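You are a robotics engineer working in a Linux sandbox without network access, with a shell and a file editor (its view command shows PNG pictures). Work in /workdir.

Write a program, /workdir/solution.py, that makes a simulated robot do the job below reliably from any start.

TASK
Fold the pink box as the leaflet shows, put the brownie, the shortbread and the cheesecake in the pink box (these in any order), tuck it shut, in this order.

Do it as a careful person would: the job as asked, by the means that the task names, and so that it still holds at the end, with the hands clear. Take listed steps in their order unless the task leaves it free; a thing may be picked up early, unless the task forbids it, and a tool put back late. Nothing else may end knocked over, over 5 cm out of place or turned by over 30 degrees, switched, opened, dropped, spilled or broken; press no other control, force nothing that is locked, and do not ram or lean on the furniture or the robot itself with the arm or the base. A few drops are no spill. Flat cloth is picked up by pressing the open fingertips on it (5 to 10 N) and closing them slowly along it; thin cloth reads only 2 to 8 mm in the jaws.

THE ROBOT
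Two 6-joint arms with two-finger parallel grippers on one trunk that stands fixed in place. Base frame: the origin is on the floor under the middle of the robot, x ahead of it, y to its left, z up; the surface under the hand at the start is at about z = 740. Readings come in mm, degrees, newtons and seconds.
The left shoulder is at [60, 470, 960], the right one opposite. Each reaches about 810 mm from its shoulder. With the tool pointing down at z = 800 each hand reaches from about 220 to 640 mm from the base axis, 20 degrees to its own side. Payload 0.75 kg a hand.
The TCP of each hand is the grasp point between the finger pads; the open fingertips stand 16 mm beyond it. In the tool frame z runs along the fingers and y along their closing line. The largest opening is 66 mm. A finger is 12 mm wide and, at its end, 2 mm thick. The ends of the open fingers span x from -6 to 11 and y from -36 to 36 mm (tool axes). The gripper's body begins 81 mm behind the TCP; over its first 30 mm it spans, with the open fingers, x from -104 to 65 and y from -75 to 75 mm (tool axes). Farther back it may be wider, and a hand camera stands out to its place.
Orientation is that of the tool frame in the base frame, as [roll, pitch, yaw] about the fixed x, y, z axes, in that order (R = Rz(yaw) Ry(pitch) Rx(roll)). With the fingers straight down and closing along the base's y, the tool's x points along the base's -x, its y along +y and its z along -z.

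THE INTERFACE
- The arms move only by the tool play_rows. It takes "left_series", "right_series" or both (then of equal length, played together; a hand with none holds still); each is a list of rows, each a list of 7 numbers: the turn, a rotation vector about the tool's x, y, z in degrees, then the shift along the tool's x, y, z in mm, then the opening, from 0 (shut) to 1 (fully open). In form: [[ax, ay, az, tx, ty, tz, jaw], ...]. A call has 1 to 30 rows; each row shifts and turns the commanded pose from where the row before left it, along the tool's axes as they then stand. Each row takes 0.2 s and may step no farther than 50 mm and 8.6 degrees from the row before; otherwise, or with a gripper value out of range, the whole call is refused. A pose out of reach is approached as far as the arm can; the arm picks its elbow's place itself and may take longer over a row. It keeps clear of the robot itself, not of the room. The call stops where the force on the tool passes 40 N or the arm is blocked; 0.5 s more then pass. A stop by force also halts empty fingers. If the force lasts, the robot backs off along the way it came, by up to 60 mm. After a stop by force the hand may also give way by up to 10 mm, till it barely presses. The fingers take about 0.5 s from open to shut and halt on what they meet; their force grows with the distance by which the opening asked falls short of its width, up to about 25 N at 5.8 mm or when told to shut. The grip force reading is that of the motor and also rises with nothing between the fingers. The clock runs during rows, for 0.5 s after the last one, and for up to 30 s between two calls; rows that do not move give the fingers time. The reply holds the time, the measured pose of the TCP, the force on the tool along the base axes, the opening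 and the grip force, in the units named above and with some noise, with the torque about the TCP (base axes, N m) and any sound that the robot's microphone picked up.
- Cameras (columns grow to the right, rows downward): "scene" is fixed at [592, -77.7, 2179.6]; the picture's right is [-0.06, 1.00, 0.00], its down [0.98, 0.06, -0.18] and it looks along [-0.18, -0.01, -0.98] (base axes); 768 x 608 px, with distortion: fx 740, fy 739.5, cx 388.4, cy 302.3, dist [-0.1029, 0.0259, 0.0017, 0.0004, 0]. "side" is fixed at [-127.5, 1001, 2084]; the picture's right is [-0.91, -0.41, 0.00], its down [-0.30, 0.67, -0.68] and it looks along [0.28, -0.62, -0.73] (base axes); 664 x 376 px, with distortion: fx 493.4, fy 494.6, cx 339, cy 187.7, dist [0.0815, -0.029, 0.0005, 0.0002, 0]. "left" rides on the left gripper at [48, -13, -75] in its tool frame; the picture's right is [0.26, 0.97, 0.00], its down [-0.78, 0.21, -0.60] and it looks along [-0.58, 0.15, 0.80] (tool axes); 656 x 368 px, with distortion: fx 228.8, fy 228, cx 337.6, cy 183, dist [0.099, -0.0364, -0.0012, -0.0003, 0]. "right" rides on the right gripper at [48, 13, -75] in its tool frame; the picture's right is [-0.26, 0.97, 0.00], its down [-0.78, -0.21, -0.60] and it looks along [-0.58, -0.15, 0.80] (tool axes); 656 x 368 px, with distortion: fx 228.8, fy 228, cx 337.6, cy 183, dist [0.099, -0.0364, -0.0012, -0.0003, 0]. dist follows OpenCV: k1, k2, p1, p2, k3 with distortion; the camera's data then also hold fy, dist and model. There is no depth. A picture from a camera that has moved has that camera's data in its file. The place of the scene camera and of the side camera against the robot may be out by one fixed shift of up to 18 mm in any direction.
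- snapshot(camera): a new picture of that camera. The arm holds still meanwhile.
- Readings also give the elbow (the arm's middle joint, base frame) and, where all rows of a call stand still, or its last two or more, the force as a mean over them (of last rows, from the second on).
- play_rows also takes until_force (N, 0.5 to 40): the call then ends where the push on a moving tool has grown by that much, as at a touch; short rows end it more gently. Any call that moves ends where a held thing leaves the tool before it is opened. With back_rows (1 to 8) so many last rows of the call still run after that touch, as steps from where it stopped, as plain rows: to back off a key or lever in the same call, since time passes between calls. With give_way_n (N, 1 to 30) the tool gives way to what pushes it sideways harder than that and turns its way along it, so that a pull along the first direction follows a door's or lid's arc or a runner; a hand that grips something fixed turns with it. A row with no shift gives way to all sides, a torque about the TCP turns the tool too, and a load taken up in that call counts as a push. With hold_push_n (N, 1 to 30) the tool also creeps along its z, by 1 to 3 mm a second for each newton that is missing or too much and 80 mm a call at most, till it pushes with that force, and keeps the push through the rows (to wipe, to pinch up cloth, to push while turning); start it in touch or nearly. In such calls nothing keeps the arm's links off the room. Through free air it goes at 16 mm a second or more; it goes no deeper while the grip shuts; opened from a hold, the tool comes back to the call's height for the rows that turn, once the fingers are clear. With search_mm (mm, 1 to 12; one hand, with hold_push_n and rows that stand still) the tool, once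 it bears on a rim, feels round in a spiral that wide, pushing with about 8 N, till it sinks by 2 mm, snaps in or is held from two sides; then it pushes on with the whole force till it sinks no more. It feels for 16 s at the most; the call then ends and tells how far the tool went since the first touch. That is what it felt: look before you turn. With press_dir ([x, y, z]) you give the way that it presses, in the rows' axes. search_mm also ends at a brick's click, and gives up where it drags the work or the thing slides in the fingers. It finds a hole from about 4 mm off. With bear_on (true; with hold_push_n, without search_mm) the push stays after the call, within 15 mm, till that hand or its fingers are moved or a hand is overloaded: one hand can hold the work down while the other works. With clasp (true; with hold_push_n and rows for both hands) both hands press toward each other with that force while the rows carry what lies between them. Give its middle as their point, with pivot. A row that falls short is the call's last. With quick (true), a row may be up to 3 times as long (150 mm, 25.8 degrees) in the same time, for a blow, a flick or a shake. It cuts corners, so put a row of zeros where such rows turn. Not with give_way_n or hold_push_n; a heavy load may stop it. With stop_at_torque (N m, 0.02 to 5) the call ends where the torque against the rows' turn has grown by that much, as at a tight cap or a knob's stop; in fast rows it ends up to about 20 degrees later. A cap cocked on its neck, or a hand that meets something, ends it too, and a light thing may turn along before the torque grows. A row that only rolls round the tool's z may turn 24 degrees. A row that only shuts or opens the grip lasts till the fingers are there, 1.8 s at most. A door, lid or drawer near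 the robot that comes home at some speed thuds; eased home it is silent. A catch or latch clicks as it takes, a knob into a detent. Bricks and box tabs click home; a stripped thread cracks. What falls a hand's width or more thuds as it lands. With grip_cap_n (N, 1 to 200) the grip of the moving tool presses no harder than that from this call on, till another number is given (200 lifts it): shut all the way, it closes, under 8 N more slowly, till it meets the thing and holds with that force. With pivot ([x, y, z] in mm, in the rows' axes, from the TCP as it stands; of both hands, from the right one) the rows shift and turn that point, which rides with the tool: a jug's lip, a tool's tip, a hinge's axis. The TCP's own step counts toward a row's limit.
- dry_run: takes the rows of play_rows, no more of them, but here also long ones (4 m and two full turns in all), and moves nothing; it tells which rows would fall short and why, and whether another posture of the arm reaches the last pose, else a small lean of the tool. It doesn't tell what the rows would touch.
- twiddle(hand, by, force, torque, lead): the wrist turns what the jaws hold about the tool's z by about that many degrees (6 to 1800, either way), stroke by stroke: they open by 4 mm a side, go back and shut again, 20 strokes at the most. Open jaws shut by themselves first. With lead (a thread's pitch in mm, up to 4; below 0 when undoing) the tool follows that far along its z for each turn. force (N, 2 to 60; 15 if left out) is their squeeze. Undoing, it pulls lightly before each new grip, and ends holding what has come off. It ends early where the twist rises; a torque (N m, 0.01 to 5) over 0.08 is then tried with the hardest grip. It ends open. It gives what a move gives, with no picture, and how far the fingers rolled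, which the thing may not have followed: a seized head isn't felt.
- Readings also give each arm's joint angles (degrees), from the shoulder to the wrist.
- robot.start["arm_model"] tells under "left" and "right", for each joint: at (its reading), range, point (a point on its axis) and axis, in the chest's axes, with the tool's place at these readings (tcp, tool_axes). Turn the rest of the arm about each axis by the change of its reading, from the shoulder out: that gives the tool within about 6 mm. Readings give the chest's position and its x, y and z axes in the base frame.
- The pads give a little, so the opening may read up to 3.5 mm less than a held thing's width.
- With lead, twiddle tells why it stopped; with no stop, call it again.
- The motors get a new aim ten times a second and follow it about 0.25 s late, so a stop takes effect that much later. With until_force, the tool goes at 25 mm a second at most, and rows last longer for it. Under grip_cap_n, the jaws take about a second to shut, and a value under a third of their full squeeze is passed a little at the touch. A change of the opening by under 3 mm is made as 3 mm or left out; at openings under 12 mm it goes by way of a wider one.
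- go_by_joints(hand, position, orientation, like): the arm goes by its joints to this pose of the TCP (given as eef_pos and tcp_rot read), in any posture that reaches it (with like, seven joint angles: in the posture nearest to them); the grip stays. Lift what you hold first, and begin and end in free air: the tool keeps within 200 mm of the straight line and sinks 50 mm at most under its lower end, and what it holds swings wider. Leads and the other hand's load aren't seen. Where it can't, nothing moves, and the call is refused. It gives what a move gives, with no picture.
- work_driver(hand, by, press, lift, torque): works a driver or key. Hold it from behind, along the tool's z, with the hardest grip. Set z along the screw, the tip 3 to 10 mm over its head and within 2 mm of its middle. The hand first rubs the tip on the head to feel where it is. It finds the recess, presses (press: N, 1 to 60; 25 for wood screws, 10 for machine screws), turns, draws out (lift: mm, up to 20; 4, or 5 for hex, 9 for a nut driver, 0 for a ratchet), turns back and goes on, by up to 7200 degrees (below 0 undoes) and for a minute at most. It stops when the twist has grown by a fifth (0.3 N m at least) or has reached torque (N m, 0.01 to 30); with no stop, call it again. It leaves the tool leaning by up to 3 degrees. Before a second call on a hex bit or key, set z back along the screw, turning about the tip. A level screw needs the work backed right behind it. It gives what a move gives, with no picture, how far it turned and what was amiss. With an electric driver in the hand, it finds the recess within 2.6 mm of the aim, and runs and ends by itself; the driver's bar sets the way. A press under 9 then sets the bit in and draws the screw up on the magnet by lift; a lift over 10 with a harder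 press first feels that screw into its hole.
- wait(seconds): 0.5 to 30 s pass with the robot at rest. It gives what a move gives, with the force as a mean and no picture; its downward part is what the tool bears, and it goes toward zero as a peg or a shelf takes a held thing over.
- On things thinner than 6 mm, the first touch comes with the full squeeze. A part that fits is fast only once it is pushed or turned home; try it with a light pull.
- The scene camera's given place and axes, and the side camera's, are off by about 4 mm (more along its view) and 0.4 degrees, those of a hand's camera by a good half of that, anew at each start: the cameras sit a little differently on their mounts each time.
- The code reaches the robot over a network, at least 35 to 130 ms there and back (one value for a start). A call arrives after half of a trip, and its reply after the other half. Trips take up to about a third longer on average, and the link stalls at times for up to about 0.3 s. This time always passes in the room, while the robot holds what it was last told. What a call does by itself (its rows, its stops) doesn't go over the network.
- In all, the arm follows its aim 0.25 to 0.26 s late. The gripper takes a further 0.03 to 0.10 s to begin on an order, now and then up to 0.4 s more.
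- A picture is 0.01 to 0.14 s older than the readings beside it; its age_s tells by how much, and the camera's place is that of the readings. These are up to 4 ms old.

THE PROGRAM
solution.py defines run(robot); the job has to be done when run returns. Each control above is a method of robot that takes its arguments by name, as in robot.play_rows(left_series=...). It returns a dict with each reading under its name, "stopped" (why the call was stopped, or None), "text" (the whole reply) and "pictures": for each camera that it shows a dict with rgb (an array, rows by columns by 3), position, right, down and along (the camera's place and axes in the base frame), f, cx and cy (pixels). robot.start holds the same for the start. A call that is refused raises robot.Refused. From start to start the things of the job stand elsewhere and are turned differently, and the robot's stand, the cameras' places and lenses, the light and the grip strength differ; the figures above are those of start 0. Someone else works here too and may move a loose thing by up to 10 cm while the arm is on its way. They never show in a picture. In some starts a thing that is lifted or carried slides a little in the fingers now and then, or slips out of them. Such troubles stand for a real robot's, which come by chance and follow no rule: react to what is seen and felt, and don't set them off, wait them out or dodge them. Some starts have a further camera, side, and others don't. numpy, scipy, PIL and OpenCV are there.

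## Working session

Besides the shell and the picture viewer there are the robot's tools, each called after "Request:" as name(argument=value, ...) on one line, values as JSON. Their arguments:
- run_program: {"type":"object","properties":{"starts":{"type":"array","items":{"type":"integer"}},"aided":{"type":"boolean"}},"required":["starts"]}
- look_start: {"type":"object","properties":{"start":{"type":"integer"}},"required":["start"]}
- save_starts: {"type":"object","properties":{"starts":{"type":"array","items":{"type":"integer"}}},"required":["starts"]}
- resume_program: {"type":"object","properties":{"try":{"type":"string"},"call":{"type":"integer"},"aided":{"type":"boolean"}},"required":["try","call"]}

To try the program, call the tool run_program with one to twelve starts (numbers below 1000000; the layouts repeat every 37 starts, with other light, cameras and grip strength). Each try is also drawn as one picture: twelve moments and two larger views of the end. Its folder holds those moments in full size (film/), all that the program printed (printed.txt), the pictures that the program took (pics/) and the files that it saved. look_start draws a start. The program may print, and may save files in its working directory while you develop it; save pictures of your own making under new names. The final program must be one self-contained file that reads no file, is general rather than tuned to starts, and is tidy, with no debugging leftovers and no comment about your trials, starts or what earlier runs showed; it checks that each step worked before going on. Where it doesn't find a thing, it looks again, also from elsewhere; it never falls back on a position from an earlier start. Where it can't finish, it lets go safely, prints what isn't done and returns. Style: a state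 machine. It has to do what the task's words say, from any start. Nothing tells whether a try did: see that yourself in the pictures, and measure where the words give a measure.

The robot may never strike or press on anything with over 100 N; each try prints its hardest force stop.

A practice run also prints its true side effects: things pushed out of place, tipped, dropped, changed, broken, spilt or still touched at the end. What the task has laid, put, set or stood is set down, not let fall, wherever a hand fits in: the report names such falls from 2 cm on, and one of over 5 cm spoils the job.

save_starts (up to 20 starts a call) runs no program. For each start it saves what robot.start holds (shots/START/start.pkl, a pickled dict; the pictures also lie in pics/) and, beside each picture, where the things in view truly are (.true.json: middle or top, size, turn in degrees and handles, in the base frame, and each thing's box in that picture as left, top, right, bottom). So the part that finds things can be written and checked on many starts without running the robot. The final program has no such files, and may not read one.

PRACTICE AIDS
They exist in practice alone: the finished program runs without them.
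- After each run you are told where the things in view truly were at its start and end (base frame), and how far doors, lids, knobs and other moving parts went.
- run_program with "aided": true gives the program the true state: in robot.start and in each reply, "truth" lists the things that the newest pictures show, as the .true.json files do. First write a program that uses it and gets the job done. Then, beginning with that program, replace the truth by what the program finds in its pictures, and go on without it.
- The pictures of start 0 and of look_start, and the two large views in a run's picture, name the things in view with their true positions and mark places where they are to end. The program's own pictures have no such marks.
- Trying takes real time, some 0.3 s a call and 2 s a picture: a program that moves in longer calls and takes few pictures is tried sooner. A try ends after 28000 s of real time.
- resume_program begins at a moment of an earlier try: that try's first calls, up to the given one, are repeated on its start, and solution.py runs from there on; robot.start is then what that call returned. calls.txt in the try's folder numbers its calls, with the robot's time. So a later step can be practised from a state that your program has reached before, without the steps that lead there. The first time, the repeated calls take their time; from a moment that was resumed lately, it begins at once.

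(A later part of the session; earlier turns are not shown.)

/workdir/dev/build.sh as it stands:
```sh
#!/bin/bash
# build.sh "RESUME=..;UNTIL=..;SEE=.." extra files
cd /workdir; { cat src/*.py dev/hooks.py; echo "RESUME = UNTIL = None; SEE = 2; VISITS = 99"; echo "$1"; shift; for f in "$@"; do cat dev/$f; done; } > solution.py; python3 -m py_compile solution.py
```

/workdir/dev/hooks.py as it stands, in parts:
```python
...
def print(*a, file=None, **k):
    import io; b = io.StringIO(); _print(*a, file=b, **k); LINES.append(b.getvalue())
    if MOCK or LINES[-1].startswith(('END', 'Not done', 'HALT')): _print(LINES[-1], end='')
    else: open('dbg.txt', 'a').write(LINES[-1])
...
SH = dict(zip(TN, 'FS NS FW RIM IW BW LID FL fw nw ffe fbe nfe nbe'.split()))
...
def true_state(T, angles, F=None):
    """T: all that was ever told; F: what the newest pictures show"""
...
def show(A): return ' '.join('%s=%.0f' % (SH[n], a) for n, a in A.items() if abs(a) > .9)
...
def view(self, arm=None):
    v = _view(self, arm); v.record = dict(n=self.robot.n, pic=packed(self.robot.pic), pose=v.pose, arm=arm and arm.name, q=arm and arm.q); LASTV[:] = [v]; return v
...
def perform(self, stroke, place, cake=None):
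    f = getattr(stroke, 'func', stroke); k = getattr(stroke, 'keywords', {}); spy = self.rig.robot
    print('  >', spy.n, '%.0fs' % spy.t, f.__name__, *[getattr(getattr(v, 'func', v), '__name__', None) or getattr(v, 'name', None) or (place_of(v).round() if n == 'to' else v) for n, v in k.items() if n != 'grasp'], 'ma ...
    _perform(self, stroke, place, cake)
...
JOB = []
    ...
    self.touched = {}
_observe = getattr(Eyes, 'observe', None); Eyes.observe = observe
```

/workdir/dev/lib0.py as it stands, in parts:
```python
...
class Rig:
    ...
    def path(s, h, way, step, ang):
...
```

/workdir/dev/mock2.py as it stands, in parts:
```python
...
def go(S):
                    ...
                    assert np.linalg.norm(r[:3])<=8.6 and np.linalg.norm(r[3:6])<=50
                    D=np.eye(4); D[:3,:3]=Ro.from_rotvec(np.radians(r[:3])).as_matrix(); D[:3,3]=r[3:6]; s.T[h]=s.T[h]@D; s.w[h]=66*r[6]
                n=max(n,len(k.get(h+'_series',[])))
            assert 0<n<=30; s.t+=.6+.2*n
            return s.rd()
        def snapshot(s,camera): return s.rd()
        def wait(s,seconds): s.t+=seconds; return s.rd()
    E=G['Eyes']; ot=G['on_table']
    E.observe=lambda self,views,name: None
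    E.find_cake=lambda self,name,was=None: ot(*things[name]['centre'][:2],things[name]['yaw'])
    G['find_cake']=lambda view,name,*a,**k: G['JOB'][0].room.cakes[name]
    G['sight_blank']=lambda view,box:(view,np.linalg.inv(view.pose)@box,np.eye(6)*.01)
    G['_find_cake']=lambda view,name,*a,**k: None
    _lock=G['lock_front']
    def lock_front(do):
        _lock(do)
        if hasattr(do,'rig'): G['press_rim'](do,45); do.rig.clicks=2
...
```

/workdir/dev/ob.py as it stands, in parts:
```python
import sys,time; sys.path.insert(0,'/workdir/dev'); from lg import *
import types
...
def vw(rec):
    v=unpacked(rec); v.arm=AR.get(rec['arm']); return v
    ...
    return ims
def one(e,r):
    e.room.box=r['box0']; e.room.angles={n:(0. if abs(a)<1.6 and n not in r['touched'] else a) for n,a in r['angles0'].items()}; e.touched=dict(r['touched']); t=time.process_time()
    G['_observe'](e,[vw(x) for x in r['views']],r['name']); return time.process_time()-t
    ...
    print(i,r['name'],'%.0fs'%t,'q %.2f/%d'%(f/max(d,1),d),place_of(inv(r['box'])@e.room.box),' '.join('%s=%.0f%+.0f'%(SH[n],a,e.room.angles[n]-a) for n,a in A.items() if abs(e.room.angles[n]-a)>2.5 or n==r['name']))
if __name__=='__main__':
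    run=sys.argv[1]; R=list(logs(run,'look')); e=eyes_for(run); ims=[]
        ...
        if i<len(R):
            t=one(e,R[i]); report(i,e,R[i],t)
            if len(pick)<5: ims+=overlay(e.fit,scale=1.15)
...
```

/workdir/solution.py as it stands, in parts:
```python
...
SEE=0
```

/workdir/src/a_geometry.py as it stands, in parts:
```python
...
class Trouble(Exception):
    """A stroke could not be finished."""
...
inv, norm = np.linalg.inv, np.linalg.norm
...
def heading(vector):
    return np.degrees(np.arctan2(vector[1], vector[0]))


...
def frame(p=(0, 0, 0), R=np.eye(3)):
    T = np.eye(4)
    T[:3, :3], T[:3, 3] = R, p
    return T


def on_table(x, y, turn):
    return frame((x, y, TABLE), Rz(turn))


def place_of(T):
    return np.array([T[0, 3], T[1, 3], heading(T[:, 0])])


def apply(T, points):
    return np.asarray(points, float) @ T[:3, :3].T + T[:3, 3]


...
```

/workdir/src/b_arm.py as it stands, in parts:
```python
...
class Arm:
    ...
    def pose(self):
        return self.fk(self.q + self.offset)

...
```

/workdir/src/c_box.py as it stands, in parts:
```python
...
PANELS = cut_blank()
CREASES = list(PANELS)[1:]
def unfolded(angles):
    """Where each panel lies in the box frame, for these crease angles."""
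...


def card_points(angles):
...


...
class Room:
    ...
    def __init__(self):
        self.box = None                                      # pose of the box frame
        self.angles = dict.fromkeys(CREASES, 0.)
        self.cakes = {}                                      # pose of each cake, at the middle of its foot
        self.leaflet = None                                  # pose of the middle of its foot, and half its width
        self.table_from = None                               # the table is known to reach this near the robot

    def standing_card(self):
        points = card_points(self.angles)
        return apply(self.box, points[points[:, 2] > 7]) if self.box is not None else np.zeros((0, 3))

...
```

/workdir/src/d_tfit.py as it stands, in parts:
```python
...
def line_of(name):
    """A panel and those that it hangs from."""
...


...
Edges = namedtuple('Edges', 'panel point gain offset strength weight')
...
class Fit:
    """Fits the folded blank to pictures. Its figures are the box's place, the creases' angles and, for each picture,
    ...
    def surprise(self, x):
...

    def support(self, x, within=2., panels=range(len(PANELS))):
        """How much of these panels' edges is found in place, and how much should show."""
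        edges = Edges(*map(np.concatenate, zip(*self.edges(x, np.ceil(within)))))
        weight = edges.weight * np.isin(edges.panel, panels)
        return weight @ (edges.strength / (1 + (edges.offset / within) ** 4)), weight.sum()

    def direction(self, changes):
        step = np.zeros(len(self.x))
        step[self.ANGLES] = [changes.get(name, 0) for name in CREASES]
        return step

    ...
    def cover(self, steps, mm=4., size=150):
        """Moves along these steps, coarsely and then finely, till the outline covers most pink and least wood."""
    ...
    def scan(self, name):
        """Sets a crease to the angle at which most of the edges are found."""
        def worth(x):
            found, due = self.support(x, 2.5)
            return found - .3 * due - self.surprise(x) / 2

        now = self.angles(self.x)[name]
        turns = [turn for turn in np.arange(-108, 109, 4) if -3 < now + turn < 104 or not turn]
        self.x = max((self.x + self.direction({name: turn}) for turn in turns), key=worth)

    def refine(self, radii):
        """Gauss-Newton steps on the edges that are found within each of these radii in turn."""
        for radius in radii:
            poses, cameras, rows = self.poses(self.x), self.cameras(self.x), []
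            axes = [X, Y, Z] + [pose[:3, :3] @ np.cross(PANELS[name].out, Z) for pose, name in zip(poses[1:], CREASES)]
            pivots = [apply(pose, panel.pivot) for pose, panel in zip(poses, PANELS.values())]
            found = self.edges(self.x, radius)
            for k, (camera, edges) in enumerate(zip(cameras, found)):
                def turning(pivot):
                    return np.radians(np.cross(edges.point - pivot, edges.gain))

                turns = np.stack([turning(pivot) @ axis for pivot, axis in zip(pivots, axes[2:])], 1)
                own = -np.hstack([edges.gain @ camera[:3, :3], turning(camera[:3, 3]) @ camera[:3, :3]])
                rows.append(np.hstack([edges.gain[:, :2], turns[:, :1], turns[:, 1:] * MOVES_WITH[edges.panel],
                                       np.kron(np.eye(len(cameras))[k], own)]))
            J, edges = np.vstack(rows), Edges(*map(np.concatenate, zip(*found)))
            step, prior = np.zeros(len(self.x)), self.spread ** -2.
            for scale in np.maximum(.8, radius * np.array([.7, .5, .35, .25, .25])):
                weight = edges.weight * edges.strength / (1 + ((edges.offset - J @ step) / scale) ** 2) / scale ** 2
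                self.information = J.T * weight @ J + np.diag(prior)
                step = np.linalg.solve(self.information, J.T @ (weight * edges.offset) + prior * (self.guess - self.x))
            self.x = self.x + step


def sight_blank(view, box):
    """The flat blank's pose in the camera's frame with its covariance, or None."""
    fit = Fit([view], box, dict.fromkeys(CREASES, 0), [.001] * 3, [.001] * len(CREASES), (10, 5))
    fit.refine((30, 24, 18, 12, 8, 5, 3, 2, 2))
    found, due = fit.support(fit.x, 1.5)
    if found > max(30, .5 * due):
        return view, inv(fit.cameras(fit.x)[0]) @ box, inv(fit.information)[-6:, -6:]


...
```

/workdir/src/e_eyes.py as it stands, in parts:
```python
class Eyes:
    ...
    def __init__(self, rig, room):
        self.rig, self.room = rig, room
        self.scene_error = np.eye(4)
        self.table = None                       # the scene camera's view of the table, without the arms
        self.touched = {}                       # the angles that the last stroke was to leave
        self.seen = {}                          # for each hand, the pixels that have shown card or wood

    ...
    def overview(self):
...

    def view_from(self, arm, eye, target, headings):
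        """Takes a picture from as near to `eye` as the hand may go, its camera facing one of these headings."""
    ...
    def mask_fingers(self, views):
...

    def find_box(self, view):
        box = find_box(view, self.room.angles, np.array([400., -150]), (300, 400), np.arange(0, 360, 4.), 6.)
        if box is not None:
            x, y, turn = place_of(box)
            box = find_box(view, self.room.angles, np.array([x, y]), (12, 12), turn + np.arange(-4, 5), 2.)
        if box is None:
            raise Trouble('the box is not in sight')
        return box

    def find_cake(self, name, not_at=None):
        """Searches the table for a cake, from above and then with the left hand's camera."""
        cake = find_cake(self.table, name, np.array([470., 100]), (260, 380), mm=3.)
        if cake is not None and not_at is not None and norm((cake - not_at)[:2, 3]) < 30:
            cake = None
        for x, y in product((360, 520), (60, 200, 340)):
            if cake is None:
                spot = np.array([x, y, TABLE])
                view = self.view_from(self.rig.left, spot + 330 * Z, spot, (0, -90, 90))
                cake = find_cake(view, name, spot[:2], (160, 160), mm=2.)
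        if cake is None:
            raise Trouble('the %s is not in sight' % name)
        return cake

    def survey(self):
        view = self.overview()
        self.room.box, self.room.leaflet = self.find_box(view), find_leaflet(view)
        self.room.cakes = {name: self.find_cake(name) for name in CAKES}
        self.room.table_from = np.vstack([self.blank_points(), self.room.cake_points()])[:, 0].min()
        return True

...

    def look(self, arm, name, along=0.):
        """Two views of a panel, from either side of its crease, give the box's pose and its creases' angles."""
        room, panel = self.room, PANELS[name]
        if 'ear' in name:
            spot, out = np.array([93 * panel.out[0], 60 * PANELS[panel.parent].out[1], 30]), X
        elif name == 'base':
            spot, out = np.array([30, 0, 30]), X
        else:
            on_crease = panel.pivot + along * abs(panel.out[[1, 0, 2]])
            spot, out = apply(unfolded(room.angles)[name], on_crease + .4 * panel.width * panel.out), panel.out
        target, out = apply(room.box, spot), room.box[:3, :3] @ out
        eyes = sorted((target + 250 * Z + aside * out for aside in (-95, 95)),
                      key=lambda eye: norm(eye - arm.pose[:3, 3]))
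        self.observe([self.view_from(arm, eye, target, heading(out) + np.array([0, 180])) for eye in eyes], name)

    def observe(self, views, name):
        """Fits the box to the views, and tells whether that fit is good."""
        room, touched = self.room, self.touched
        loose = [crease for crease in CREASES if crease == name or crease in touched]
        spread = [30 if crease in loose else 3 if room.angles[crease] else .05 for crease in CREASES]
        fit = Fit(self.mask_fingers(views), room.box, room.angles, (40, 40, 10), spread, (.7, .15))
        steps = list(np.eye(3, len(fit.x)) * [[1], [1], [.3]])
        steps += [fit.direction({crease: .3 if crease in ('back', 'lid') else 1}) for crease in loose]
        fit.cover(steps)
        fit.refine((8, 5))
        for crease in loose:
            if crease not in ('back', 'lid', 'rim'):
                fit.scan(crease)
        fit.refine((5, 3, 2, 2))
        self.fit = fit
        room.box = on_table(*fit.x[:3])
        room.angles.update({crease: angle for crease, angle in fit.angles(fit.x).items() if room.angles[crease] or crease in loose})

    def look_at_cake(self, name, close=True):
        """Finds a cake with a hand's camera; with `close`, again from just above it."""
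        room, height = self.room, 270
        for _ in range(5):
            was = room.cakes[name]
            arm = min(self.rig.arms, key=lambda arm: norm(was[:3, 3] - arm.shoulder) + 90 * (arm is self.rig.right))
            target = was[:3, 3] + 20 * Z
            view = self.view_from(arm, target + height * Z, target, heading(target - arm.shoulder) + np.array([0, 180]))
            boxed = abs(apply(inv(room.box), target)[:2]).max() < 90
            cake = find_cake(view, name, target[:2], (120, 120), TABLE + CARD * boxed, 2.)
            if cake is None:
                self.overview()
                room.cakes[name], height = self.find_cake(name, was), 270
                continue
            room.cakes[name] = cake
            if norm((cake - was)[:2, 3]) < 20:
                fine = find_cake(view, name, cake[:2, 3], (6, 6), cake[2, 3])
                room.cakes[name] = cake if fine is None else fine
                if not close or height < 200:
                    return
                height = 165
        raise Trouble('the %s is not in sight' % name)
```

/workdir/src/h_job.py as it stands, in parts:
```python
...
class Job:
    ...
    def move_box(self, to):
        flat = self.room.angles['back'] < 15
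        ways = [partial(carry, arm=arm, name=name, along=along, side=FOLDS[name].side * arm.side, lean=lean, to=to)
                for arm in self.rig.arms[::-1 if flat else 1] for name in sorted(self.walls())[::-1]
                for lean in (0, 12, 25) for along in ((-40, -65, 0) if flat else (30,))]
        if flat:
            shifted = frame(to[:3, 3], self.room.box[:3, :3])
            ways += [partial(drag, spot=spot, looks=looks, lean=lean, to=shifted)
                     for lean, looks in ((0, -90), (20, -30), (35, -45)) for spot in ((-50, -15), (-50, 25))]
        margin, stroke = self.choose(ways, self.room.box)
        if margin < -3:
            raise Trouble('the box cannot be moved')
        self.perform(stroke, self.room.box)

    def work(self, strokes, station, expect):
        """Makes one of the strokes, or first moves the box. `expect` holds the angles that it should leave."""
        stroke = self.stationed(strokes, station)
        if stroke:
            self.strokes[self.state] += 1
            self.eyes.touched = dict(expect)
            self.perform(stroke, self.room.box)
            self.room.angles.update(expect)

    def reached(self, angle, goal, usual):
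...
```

View /tmp/s.png

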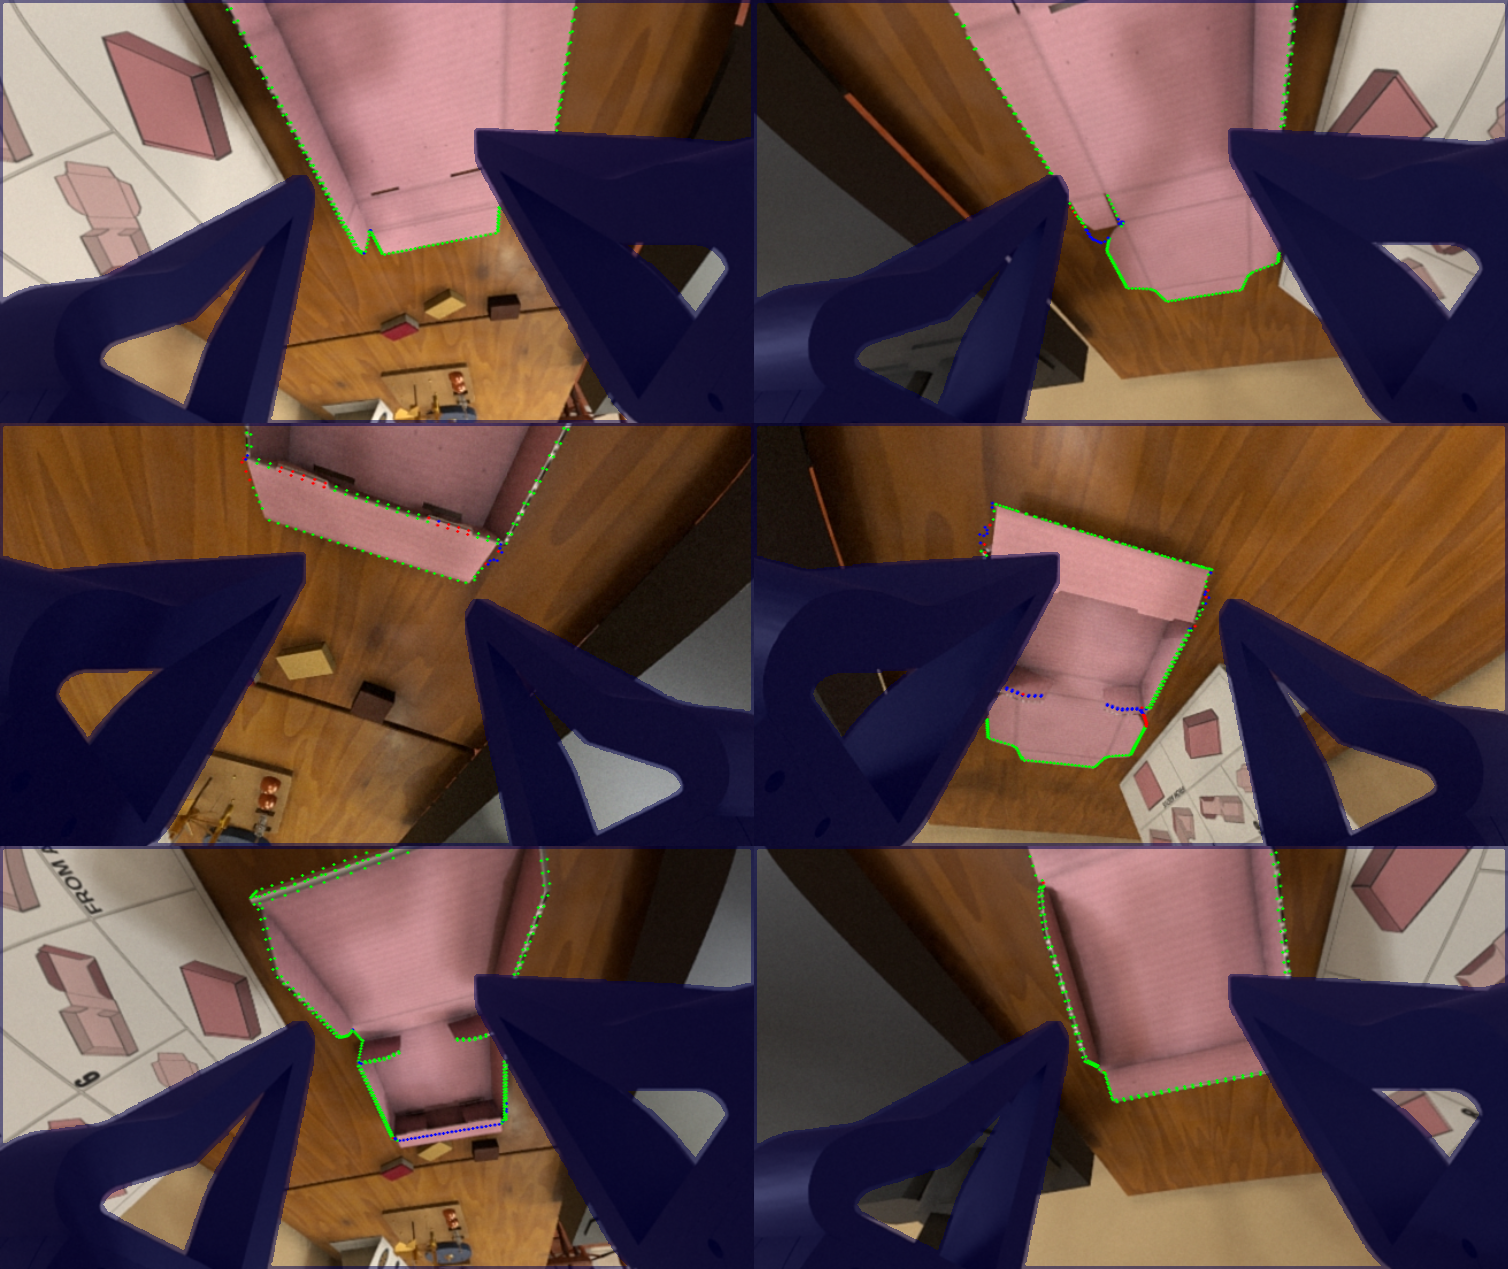

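```bash
cd /workdir; cat > /tmp/e5.py <<'E'
import sys; sys.path.insert(0,'/workdir/dev'); from ed import *
sub(C,"""        self.cakes = {} ""","""        self.expected = {}                                   # angles that a stroke should have left, not yet seen
        self.cakes = {} """)
sub(C,"""    def standing_card(self):
        points = card_points(self.angles)
""","""    def shapes(self):
        \"\"\"The box's angles if the last stroke worked, and if it did not.\"\"\"
        return [{**self.angles, **self.expected}] + [self.angles] * bool(self.expected)

    def standing_card(self):
        points = np.vstack([card_points(angles) for angles in self.shapes()])
""")
cut(T,"    def support(","    def direction",'''    def support(self, x, within=1.5):
        """For each panel, how much of its edges is found in place, and how much should show."""
        edges = Edges(*map(np.concatenate, zip(*self.edges(x, np.ceil(within)))))
        found = edges.strength / (1 + (edges.offset / within) ** 4)
        return [np.bincount(edges.panel, edges.weight * share, len(PANELS)) for share in (found, 1)]

    def worth(self, x, within=1.5):
        found, due = self.support(x, within)
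        return found.sum() - .3 * due.sum()

''')
cut(T,"        def worth(x):","    def refine",'''        now = self.angles(self.x)[name]
        turns = [turn for turn in np.arange(-108, 109, 4) if -3 < now + turn < 104 or not turn]
        self.x = max((self.x + self.direction({name: turn}) for turn in turns),
                     key=lambda x: self.worth(x, 2.5) - self.surprise(x) / 2)

''')
sub(T,"    found, due = fit.support(fit.x, 1.5)\n","    found, due = map(sum, fit.support(fit.x))\n")
sub(T,"def sight_blank(",'''def fit_box(views, box, angles, loose):
    """Fits the box from a guess in which the loose creases may be far out."""
    spread = [30 if name in loose and name != 'rim' else 3 if angles[name] else .05 for name in CREASES]
    fit = Fit(views, box, angles, (40, 40, 10), spread, (.7, .15))
    loose = [name for name in CREASES if name in loose and name != 'rim']
    fit.cover([*np.eye(3, len(fit.x)) * [[1], [1], [.3]],
               *(fit.direction({name: .3 if name in ('back', 'lid') else 1}) for name in loose)])
    fit.refine((8, 5))
    for name in loose:
        if name not in ('back', 'lid'):
            fit.scan(name)
    fit.refine((5, 3, 2, 2))
    return fit


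def sight_blank(''')
sub(E,"        self.touched = {}                       # the angles that the last stroke was to leave\n","")
cut(E,"    def look(self","    def look_at_cake",'''    def viewpoints(self, name, along):
        """What to look at to judge a crease, the way across it, and two places to look from (box frame)."""
        panel = PANELS[name]
        if name.endswith(' ear'):
            spot, out = np.array([93 * panel.out[0], 60 * PANELS[panel.parent].out[1], 30]), X
        elif name == 'base':
            spot, out = np.array([30, 0, 30]), X
        elif name == 'flap' and self.room.shapes()[0]['lid'] > 20:
            return np.array([-10, 0, 70]), X, [(20, 0, 370), (200, 0, 290)]
        else:
            on_crease = panel.pivot + along * abs(panel.out[[1, 0, 2]])
            spot = apply(unfolded(self.room.shapes()[0])[name], on_crease + .4 * panel.width * panel.out)
            out = panel.out
        return spot, out, [spot + 250 * Z + aside * out for aside in (-95, 95)]

    def look(self, arm, name, along=0.):
        """Two views of a panel, from either side of its crease, give the box's pose and its creases' angles."""
        room = self.room
        for _ in range(3):
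            spot, out, eyes = self.viewpoints(name, along)
            eyes = sorted(apply(room.box, eyes), key=lambda eye: norm(eye - arm.pose[:3, 3]))
            headings = heading(room.box[:3, :3] @ out) + np.array([0, 180])
            if self.observe([self.view_from(arm, eye, apply(room.box, spot), headings) for eye in eyes], name):
                return
            room.box = self.find_box(self.overview(), place_of(room.box)[2] + np.arange(-40, 41, 4.))
        raise Trouble('the box cannot be made out')

    def observe(self, views, name):
        """Fits the box to the views and tells whether it fits. Creases are let loose where edges are missing."""
        def best(fits):
            return max(fits, key=lambda fit: fit.worth(fit.x))

        room, loose = self.room, {name, *self.room.expected}
        fit = best(fit_box(self.mask_fingers(views), room.box, angles, loose) for angles in room.shapes())
        astray = {crease for panel, found, due in zip(PANELS, *fit.support(fit.x)) if found < .5 * due - 5
                  for crease in line_of(panel)}
        if astray:
            fit = best([fit, fit_box(views, on_table(*fit.x[:3]), fit.angles(fit.x), loose | astray)])
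        found, due = map(sum, fit.support(fit.x))
        self.fit, self.astray = fit, astray
        if found > max(50, .65 * due):
            room.box, room.expected = on_table(*fit.x[:3]), {}
            room.angles = {crease: angle * (abs(angle) > 1.5) for crease, angle in fit.angles(fit.x).items()}
            return True

''')
cut(E,"    def find_box(self","    def find_cake",'''    def find_box(self, view, turns):
        for angles in self.room.shapes():
            box = find_box(view, angles, np.array([400., -150]), (300, 400), turns, 6.)
            if box is not None:
                x, y, turn = place_of(box)
                box = find_box(view, angles, np.array([x, y]), (12, 12), turn + np.arange(-4, 5), 2.)
            if box is not None:
                return box
        raise Trouble('the box is not in sight')

''')
sub(E,"self.find_box(view), find_leaflet","self.find_box(view, np.arange(0, 360, 4.)), find_leaflet")
sub(H,"""            self.eyes.touched = dict(expect)
            self.perform(stroke, self.room.box)
            self.room.angles.update(expect)
""","""            try:
                self.perform(stroke, self.room.box)
            finally:
                self.room.expected = expect
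""")
cut(K,"def observe(self","_observe = getattr",'''def observe(self, views, name):
    spy = self.rig.robot; job = JOB[0]; room = self.room; rec = dict(kind='look', views=[v.record for v in views], name=name, box0=room.box, angles0=dict(room.angles), expected=dict(room.expected), delta=job.delta, state=job.state); ok = True
    if spy.truth:
        F = dict(spy.fresh); rec['scene'] = self.rig.view().record; T = dict(spy.truth); F.update(spy.fresh)
        B, A = true_state(T, room.shapes()[0], F); B = frame(job.delta*(1, 1, 0))@B; rec.update(box=B, angles=A, truth=T, fresh=list(F))
    spy.log.append(rec); q = ''
    if SEE:
        ok = _observe(self, views, name); rec.update(box1=room.box, angles1=dict(room.angles)); f, d = map(sum, self.fit.support(self.fit.x)); q = 'q%.2f/%d%s' % (f/max(d, 1), d, '' if ok else ' NOFIT')
    sums = lambda A: {**A, 'inner': A['inner']+A['rim'], 'rim': 0}
    S = A if spy.truth else room.angles; changed = {n: a for n, a in S.items() if abs(a-getattr(job, 'last', {}).get(n, 0)) > 2.5 or n == name}; job.last = dict(S)
    if spy.truth and SEE:
        e = place_of(inv(B)@room.box); bad = show({n: sums(room.angles)[n]-a for n, a in sums(A).items() if abs(sums(room.angles)[n]-a) > 4})
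        q = 'ERR %s %s %s' % (e, bad, q) if bad or norm(e[:2]) > 4.5 or abs(e[2]) > 1.2 or not ok else ''
    print('    look', spy.n, name, place_of(B if spy.truth else room.box).round(), ' '.join('%s=%.0f' % (SH[n], a) for n, a in changed.items()), q)
    if spy.truth and SEE < 2: room.box = B; room.angles = {n: a*(abs(a) > 1.5) for n, a in A.items()}; room.expected = {}; return True
    return ok
''')
sub('/workdir/dev/mock2.py',"E.observe=lambda self,views,name: None","def obs(self,views,name): self.room.angles.update(self.room.expected); self.room.expected={}; return True\n    E.observe=obs")
cut('/workdir/dev/ob.py',"def one(","if __name__",'''def one(e,r,prev=None):
    z=lambda A:{n:a*(abs(a)>1.5) for n,a in A.items()}
    e.room.box=r['box0']; e.room.expected=dict(r.get('expected',r.get('touched')))
    if prev is not None: e.room.angles=z(prev['angles'] if 'expected' not in r else r['angles0'])
    t=time.process_time(); ok=G['_observe'](e,[vw(x) for x in r['views']],r['name']); return time.process_time()-t,ok
def report(i,e,r,t,all=True):
    sums=lambda A:{**A,'inner':A['inner']+A['rim'],'rim':0}
    f,d=map(sum,e.fit.support(e.fit.x)); A=sums(r.get('angles',r.get('angles1'))); B=sums(e.fit.angles(e.fit.x)); err=place_of(inv(r.get('box',r.get('box1')))@on_table(*e.fit.x[:3]))
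    if all or not t[1] or norm(err[:2])>4.5 or any(abs(B[n]-a)>4 for n,a in A.items()) or f<.8*d or e.astray:
        print(i,r['name'],'%.0fs'%t[0],'q %.2f/%d'%(f/max(d,1),d),'' if t[1] else 'NOFIT',err,' '.join('%s=%.0f%+.0f'%(SH[n],a,B[n]-a) for n,a in A.items() if abs(B[n]-a)>3 or n==r['name']),e.astray or '')
''')
sub('/workdir/dev/ob.py',"t=one(e,R[i]); report(i,e,R[i],t)","t=one(e,R[i],R[max(0,i-1)] if len(pick)<5 or i==pick[0] else None); report(i,e,R[i],t,len(pick)<5)")
E
python3 /tmp/e5.py; dev/build.sh "SEE=0"; time python3 dev/ob.py 082_start10 | cut -c1-190
```

```text
12 far side 1s q 0.81/423  [1.3 0.2 0.3] FS=18+2 {'front', 'base', 'back'}
13 far side 1s q 0.85/349  [ 1.7 -0.3  0.3] FS=54+1 {'base', 'back'}
17 near side 0s q 0.88/269  [1.9 0.5 0.2] NS=1+50 
27 far front ear 0s q 0.91/319  [1.1 0.8 0.4] ffe=-1-1 fbe=82+3 nbe=79+4 
28 far front ear 1s q 0.92/346  [ 0.8 -0.1  0.4] ffe=83+0 fbe=82+4 nbe=79+6 
29 inner 0s q 0.82/307  [1.1 1.3 0.5] IW=-0-0 fbe=82+4 nbe=79+7 
30 inner 1s q 0.83/330  [1.7 1.1 0.4] IW=18-0 fbe=82+5 nbe=79+7 
31 inner 1s q 0.88/354  [2.1 1.5 0.3] IW=64+1 fbe=82+5 nbe=79+7 
32 front 0s q 0.88/367  [1.3 1.3 0.3] FW=1+0 fbe=82+5 nbe=79+7 
33 front 0s q 0.90/362  [1.2 0.4 0.4] FW=1+0 fbe=82+4 nbe=79+6 
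34 front 2s q 0.87/285  [1.7 0.4 0.2] FW=50+1 fbe=82+4 nbe=79+5 
35 front 2s q 0.88/304  [2.1 0.2 0.4] FW=53+1 ffe=84+11 fbe=81+3 nfe=83+12 nbe=79+4 
36 front 2s q 0.87/294  [2.  0.5 0.4] FW=52+1 ffe=84+7 fbe=81+3 nfe=83+8 nbe=79+4 
37 front 2s q 0.87/316  [2.  0.4 0.4] FW=55+1 ffe=84+13 fbe=81+3 nfe=83+14 nbe=79+3 
38 front 0s q 0.86/320  [2.  0.8 0.2] FW=55+1 ffe=84+13 nfe=83+13 nbe=79+3 
39 front 2s q 0.85/331  [2.  0.5 0.1] FW=56+1 ffe=84+15 nfe=83+15 nbe=79+3 
40 front 2s q 0.86/318  [1.9 0.4 0.3] FW=55+1 ffe=84+13 nfe=83+14 nbe=79+4 
41 front 0s q 0.86/330  [2.1 0.4 0.2] FW=55+1 ffe=84+13 nfe=83+14 nbe=79+3 
42 front 2s q 0.92/249  [0.4 0.8 0.3] FW=90-1 IW=179-78 ffe=90+8 fbe=81+4 nfe=90+7 nbe=79+4 
43 far wing 0s q 0.91/325  [1.7 0.3 0.3] FW=90+6 IW=179-73 fw=0+1 ffe=90+8 nfe=90+7 
44 far wing 0s q 0.90/336  [1.4 1.1 0.3] FW=90+7 IW=179-71 fw=0+1 ffe=90+8 nfe=90+7 
45 far wing 1s q 0.86/342  [1.3 0.8 0.3] FW=90+7 IW=179-70 fw=15+2 ffe=90+8 nfe=90+7 
46 far wing 1s q 0.88/341  [1.  0.4 0.3] FW=90+6 IW=179-69 fw=16+2 ffe=90+8 nfe=90+7 
47 far wing 1s q 0.87/333  [0.9 0.6 0.4] FW=90+6 IW=179-68 fw=16+3 ffe=90+8 nfe=90+7 
48 far wing 1s q 0.88/321  [0.7 0.7 0.4] FW=90+6 IW=179-67 fw=17+3 ffe=90+8 nfe=90+7 
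49 far wing 0s q 0.86/346  [1.8 0.9 0.4] FW=90+6 IW=179-66 fw=17+3 ffe=90+8 nfe=90+7 
50 far wing 1s q 0.86/325  [1.  0.6 0.4] FW=90+5 IW=179-66 fw=18+3 ffe=90+8 nfe=90+7 
51 far wing 1s q 0.89/328  [1.1 0.2 0.3] FW=90+5 IW=179-65 fw=18+3 ffe=90+8 nfe=90+7 
52 far wing 0s q 0.90/343  [1.6 0.5 0.3] FW=90+5 IW=179-64 fw=18+3 ffe=90+8 nfe=90+7 
53 far wing 1s q 0.89/316  [1.  1.  0.4] FW=90+5 IW=179-63 fw=19+3 ffe=90+8 nfe=90+7 
54 far wing 1s q 0.94/380  [0.7 0.7 0.3] FW=90+5 IW=179-63 fw=70+1 ffe=90+8 nfe=90+7 
55 far wing 1s q 0.91/340  [0.6 0.5 0.2] FW=90+5 IW=179-63 fw=90+1 ffe=90+8 nfe=90+7 
56 flap 0s q 0.90/339  [0.  0.2 0.2] FW=90+7 IW=179-62 FL=0+0 ffe=90+8 nfe=90+7 
57 flap 1s q 0.89/321  [-0.   1.   0.3] FW=90+7 IW=179-62 FL=3+0 ffe=90+8 nfe=90+7 
58 flap 1s q 0.88/322  [-0.5  1.   0.4] FW=90+7 IW=179-62 FL=12+2 ffe=90+8 fbe=81-3 nfe=90+7 
59 flap 1s q 0.89/339  [-0.5  1.4  0.3] FW=90+8 IW=179-62 FL=14+3 ffe=90+8 nfe=90+7 
60 flap 0s q 0.89/360  [0.3 0.3 0.2] FW=90+7 IW=179-62 FL=14+2 ffe=90+8 nfe=90+7 
61 flap 1s q 0.90/320  [0.1 0.9 0.4] FW=90+7 IW=179-62 FL=15+2 ffe=90+8 nfe=90+7 
62 flap 1s q 0.88/340  [0.2 1.3 0.3] FW=90+6 IW=179-63 FL=14+2 ffe=90+8 nfe=90+7 
63 flap 0s q 0.90/382  [0.5 1.3 0.4] FW=90+6 IW=179-63 FL=14+2 ffe=90+8 nfe=90+7 
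64 flap 1s q 0.91/382  [0.8 0.2 0.3] FW=90+6 IW=179-63 FL=42+1 ffe=90+8 nfe=90+7 
65 flap 1s q 0.93/364  [0.6 0.6 0.3] FW=90+6 IW=179-63 FL=63+0 ffe=90+8 nfe=90+7 
66 near wing 0s q 0.95/329  [1.3 2.5 0.4] FW=90+3 IW=179-63 ffe=90+8 nw=1+0 nfe=90+7 
67 near wing 0s q 0.96/308  [1.6 3.3 0.5] FW=90+3 IW=179-63 ffe=90+8 nw=1-0 nfe=90+7 
68 near wing 1s q 0.97/316  [1.7 3.  0.4] FW=90+3 IW=179-63 FL=63+3 ffe=90+8 nw=24+0 nfe=90+7 
69 near wing 1s q 0.96/420  [1.7 2.7 0.3] IW=179-63 FL=63+4 ffe=90+8 nw=69+1 nfe=90+7 
70 near wing 1s q 0.96/382  [1.8 2.5 0.2] FW=90+3 IW=179-63 FL=63+4 ffe=90+8 nw=86+1 nfe=90+7 
71 near wing 1s q 0.95/413  [1.4 2.4 0.4] IW=179-63 FL=63+4 ffe=90+8 nw=95+1 nfe=90+7 
72 near back ear 0s q 0.96/390  [1.4 2.1 0.2] IW=179-63 ffe=90+8 nfe=90+7 nbe=78+0 
73 near back ear 0s q 0.95/384  [0.7 2.  0.3] IW=179-62 ffe=90+8 nfe=90+7 nbe=78+0 
74 near back ear 1s q 0.96/385  [1.  2.4 0.3] IW=179-62 ffe=90+8 nfe=90+7 nbe=92+0 
75 far back ear 0s q 0.97/371  [1.3 2.4 0.3] IW=179-62 ffe=90+8 fbe=81+0 nfe=90+7 
76 far back ear 1s q 0.97/372  [1.3 2.4 0.4] FW=90+3 IW=179-62 ffe=90+8 fbe=91+0 nfe=90+7 
77 lid 1s q 0.91/390  [0.7 1.4 0.3] FW=90-64 IW=179-51 LID=-0+2 ffe=90+7 nfe=90+7 {'front', 'rim', 'base', 'inner'}
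78 lid 0s q 0.90/403  [0.6 1.5 0.3] FW=90-66 IW=179-50 LID=-1+1 ffe=90+6 nfe=90+6 
79 lid 0s q 0.84/399  [1.1 2.1 0.2] FW=83-51 LID=-2+2 ffe=89+8 nfe=89+8 
80 base 1s q 0.88/365  [0.3 1.  0.1] nfe=85+4 {'near front ear', 'near side', 'rim', 'base', 'far front ear', 'far side', 'front', 'inner'}
81 front 0s q 0.84/353  [1.2 1.  0.1] FW=58+1 nfe=85+4 
82 front 0s q 0.83/350  [1.3 0.4 0.3] FW=56+1 nfe=84+5 
83 front 2s q 0.92/323  [-0.   0.7  0.3] FW=90-2 IW=179-74 ffe=90-5 fbe=91+3 nfe=90-5 nbe=91+4 
84 far wing 0s q 0.89/412  [2.5 0.  0.2] IW=179-81 fw=89+1 ffe=90-5 nfe=90-5 
85 flap 1s q 0.93/460  [ 1.1 -0.4  0.2] IW=179-124 FL=61-1 ffe=90-5 nfe=90-5 {'front', 'rim', 'base', 'inner'}
86 near wing 1s q 0.85/393  [1.3 2.1 0.4] IW=179-94 ffe=90-5 nw=95+1 nfe=90-5 {'front', 'rim', 'base', 'inner'}
87 near back ear 1s q 0.85/441  [1.  1.3 0.3] IW=179-78 ffe=90-5 nfe=90-5 nbe=91+0 {'front', 'rim', 'base', 'inner'}
88 far back ear 0s q 0.90/420  [1.3 1.2 0.4] IW=179-79 FL=61+3 ffe=90-5 fbe=91+0 nfe=90-5 
89 lid 1s q 0.86/470  [1.7 0.5 0.3] IW=179-124 LID=-2-0 ffe=90-5 nfe=90-5 {'front', 'rim', 'base', 'inner'}
90 base 1s q 0.86/252  [0.4 0.3 0.3] IW=179-93 ffe=90-3 nfe=90-3 {'front', 'rim', 'base', 'inner'}
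91 base 1s q 0.83/263  [1.  0.6 0.1] IW=179-91 ffe=90-3 nfe=90-3 {'front', 'rim', 'base', 'inner'}
92 base 1s q 0.84/395  [0.5 0.8 0.4] IW=179-91 FL=61+3 ffe=90-3 nfe=90-3 {'front', 'rim', 'base', 'inner'}
93 base 1s q 0.86/404  [0.5 0.6 0.3] IW=179-80 FL=61+4 ffe=90-4 nfe=90-3 {'front', 'rim', 'base', 'inner'}
94 base 1s q 0.86/400  [0.2 0.6 0.3] IW=179-80 FL=61+5 ffe=90-4 nfe=90-3 {'front', 'rim', 'base', 'inner'}
95 base 1s q 0.96/371  [0.3 0.7 0.4] IW=179-75 LID=-2-3 FL=61+5 ffe=90-4 nfe=90-3 {'front', 'rim', 'base', 'inner'}
96 base 0s q 0.92/400  [0.4 1.  0.4] IW=179-77 LID=-2-3 FL=61+5 ffe=90-4 nfe=90-3 
97 base 1s q 0.91/396  [0.4 1.  0.4] IW=179-77 LID=-2-3 FL=61+5 ffe=90-4 nfe=90-3 {'front', 'rim', 'base', 'inner'}
98 flap 0s q 0.96/481  [0.3 0.4 0.2] IW=179-77 FL=61+1 ffe=90-4 nfe=90-3 
99 flap 1s q 0.87/348  [0.9 0.1 0.3] IW=179-77 FL=61-1 ffe=90-4 nfe=90-3 
100 flap 1s q 0.91/415  [ 1.6 -0.2  0.4] IW=179-77 FL=64-0 ffe=90-4 nfe=90-3 
101 flap 1s q 0.91/339  [-0.3  0.9  0.3] IW=179-78 FL=63+3 ffe=90-4 nfe=90-4 
102 flap 1s q 0.91/351  [0.  1.1 0. ] IW=179-78 FL=63+3 ffe=90-5 nfe=90-4 
103 flap 1s q 0.91/327  [-0.4  0.7  0.2] IW=179-79 FL=63-2 ffe=90-4 fbe=88+4 nfe=90-4 nbe=89+3 
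104 flap 1s q 0.89/326  [0.5 1.3 0.2] IW=179-80 LID=49-5 FL=58+6 ffe=90-4 fbe=88+3 nfe=90-4 nbe=90+3 
105 flap 1s q 0.86/321  [-0.5  1.   0.3] IW=179-81 FL=65-4 ffe=90-5 fbe=88+4 nfe=90-4 nbe=90+4 
106 flap 1s q 0.90/327  [0.4 1.1 0.4] IW=179-81 FL=65+1 ffe=90-5 fbe=88+4 nfe=90-4 nbe=89+4 
107 flap 1s q 0.98/141  [0.3 1.2 0.4] IW=179-81 FL=91+3 ffe=90-4 fbe=89+3 nfe=90-5 nbe=89+5 
108 flap 1s q 0.98/210  [0.  1.3 0.4] IW=179-78 FL=87+0 ffe=90-4 fbe=89+3 nfe=90-4 nbe=89+5 
real	1m13.849s
user	1m12.742s
sys	0m1.050s
```

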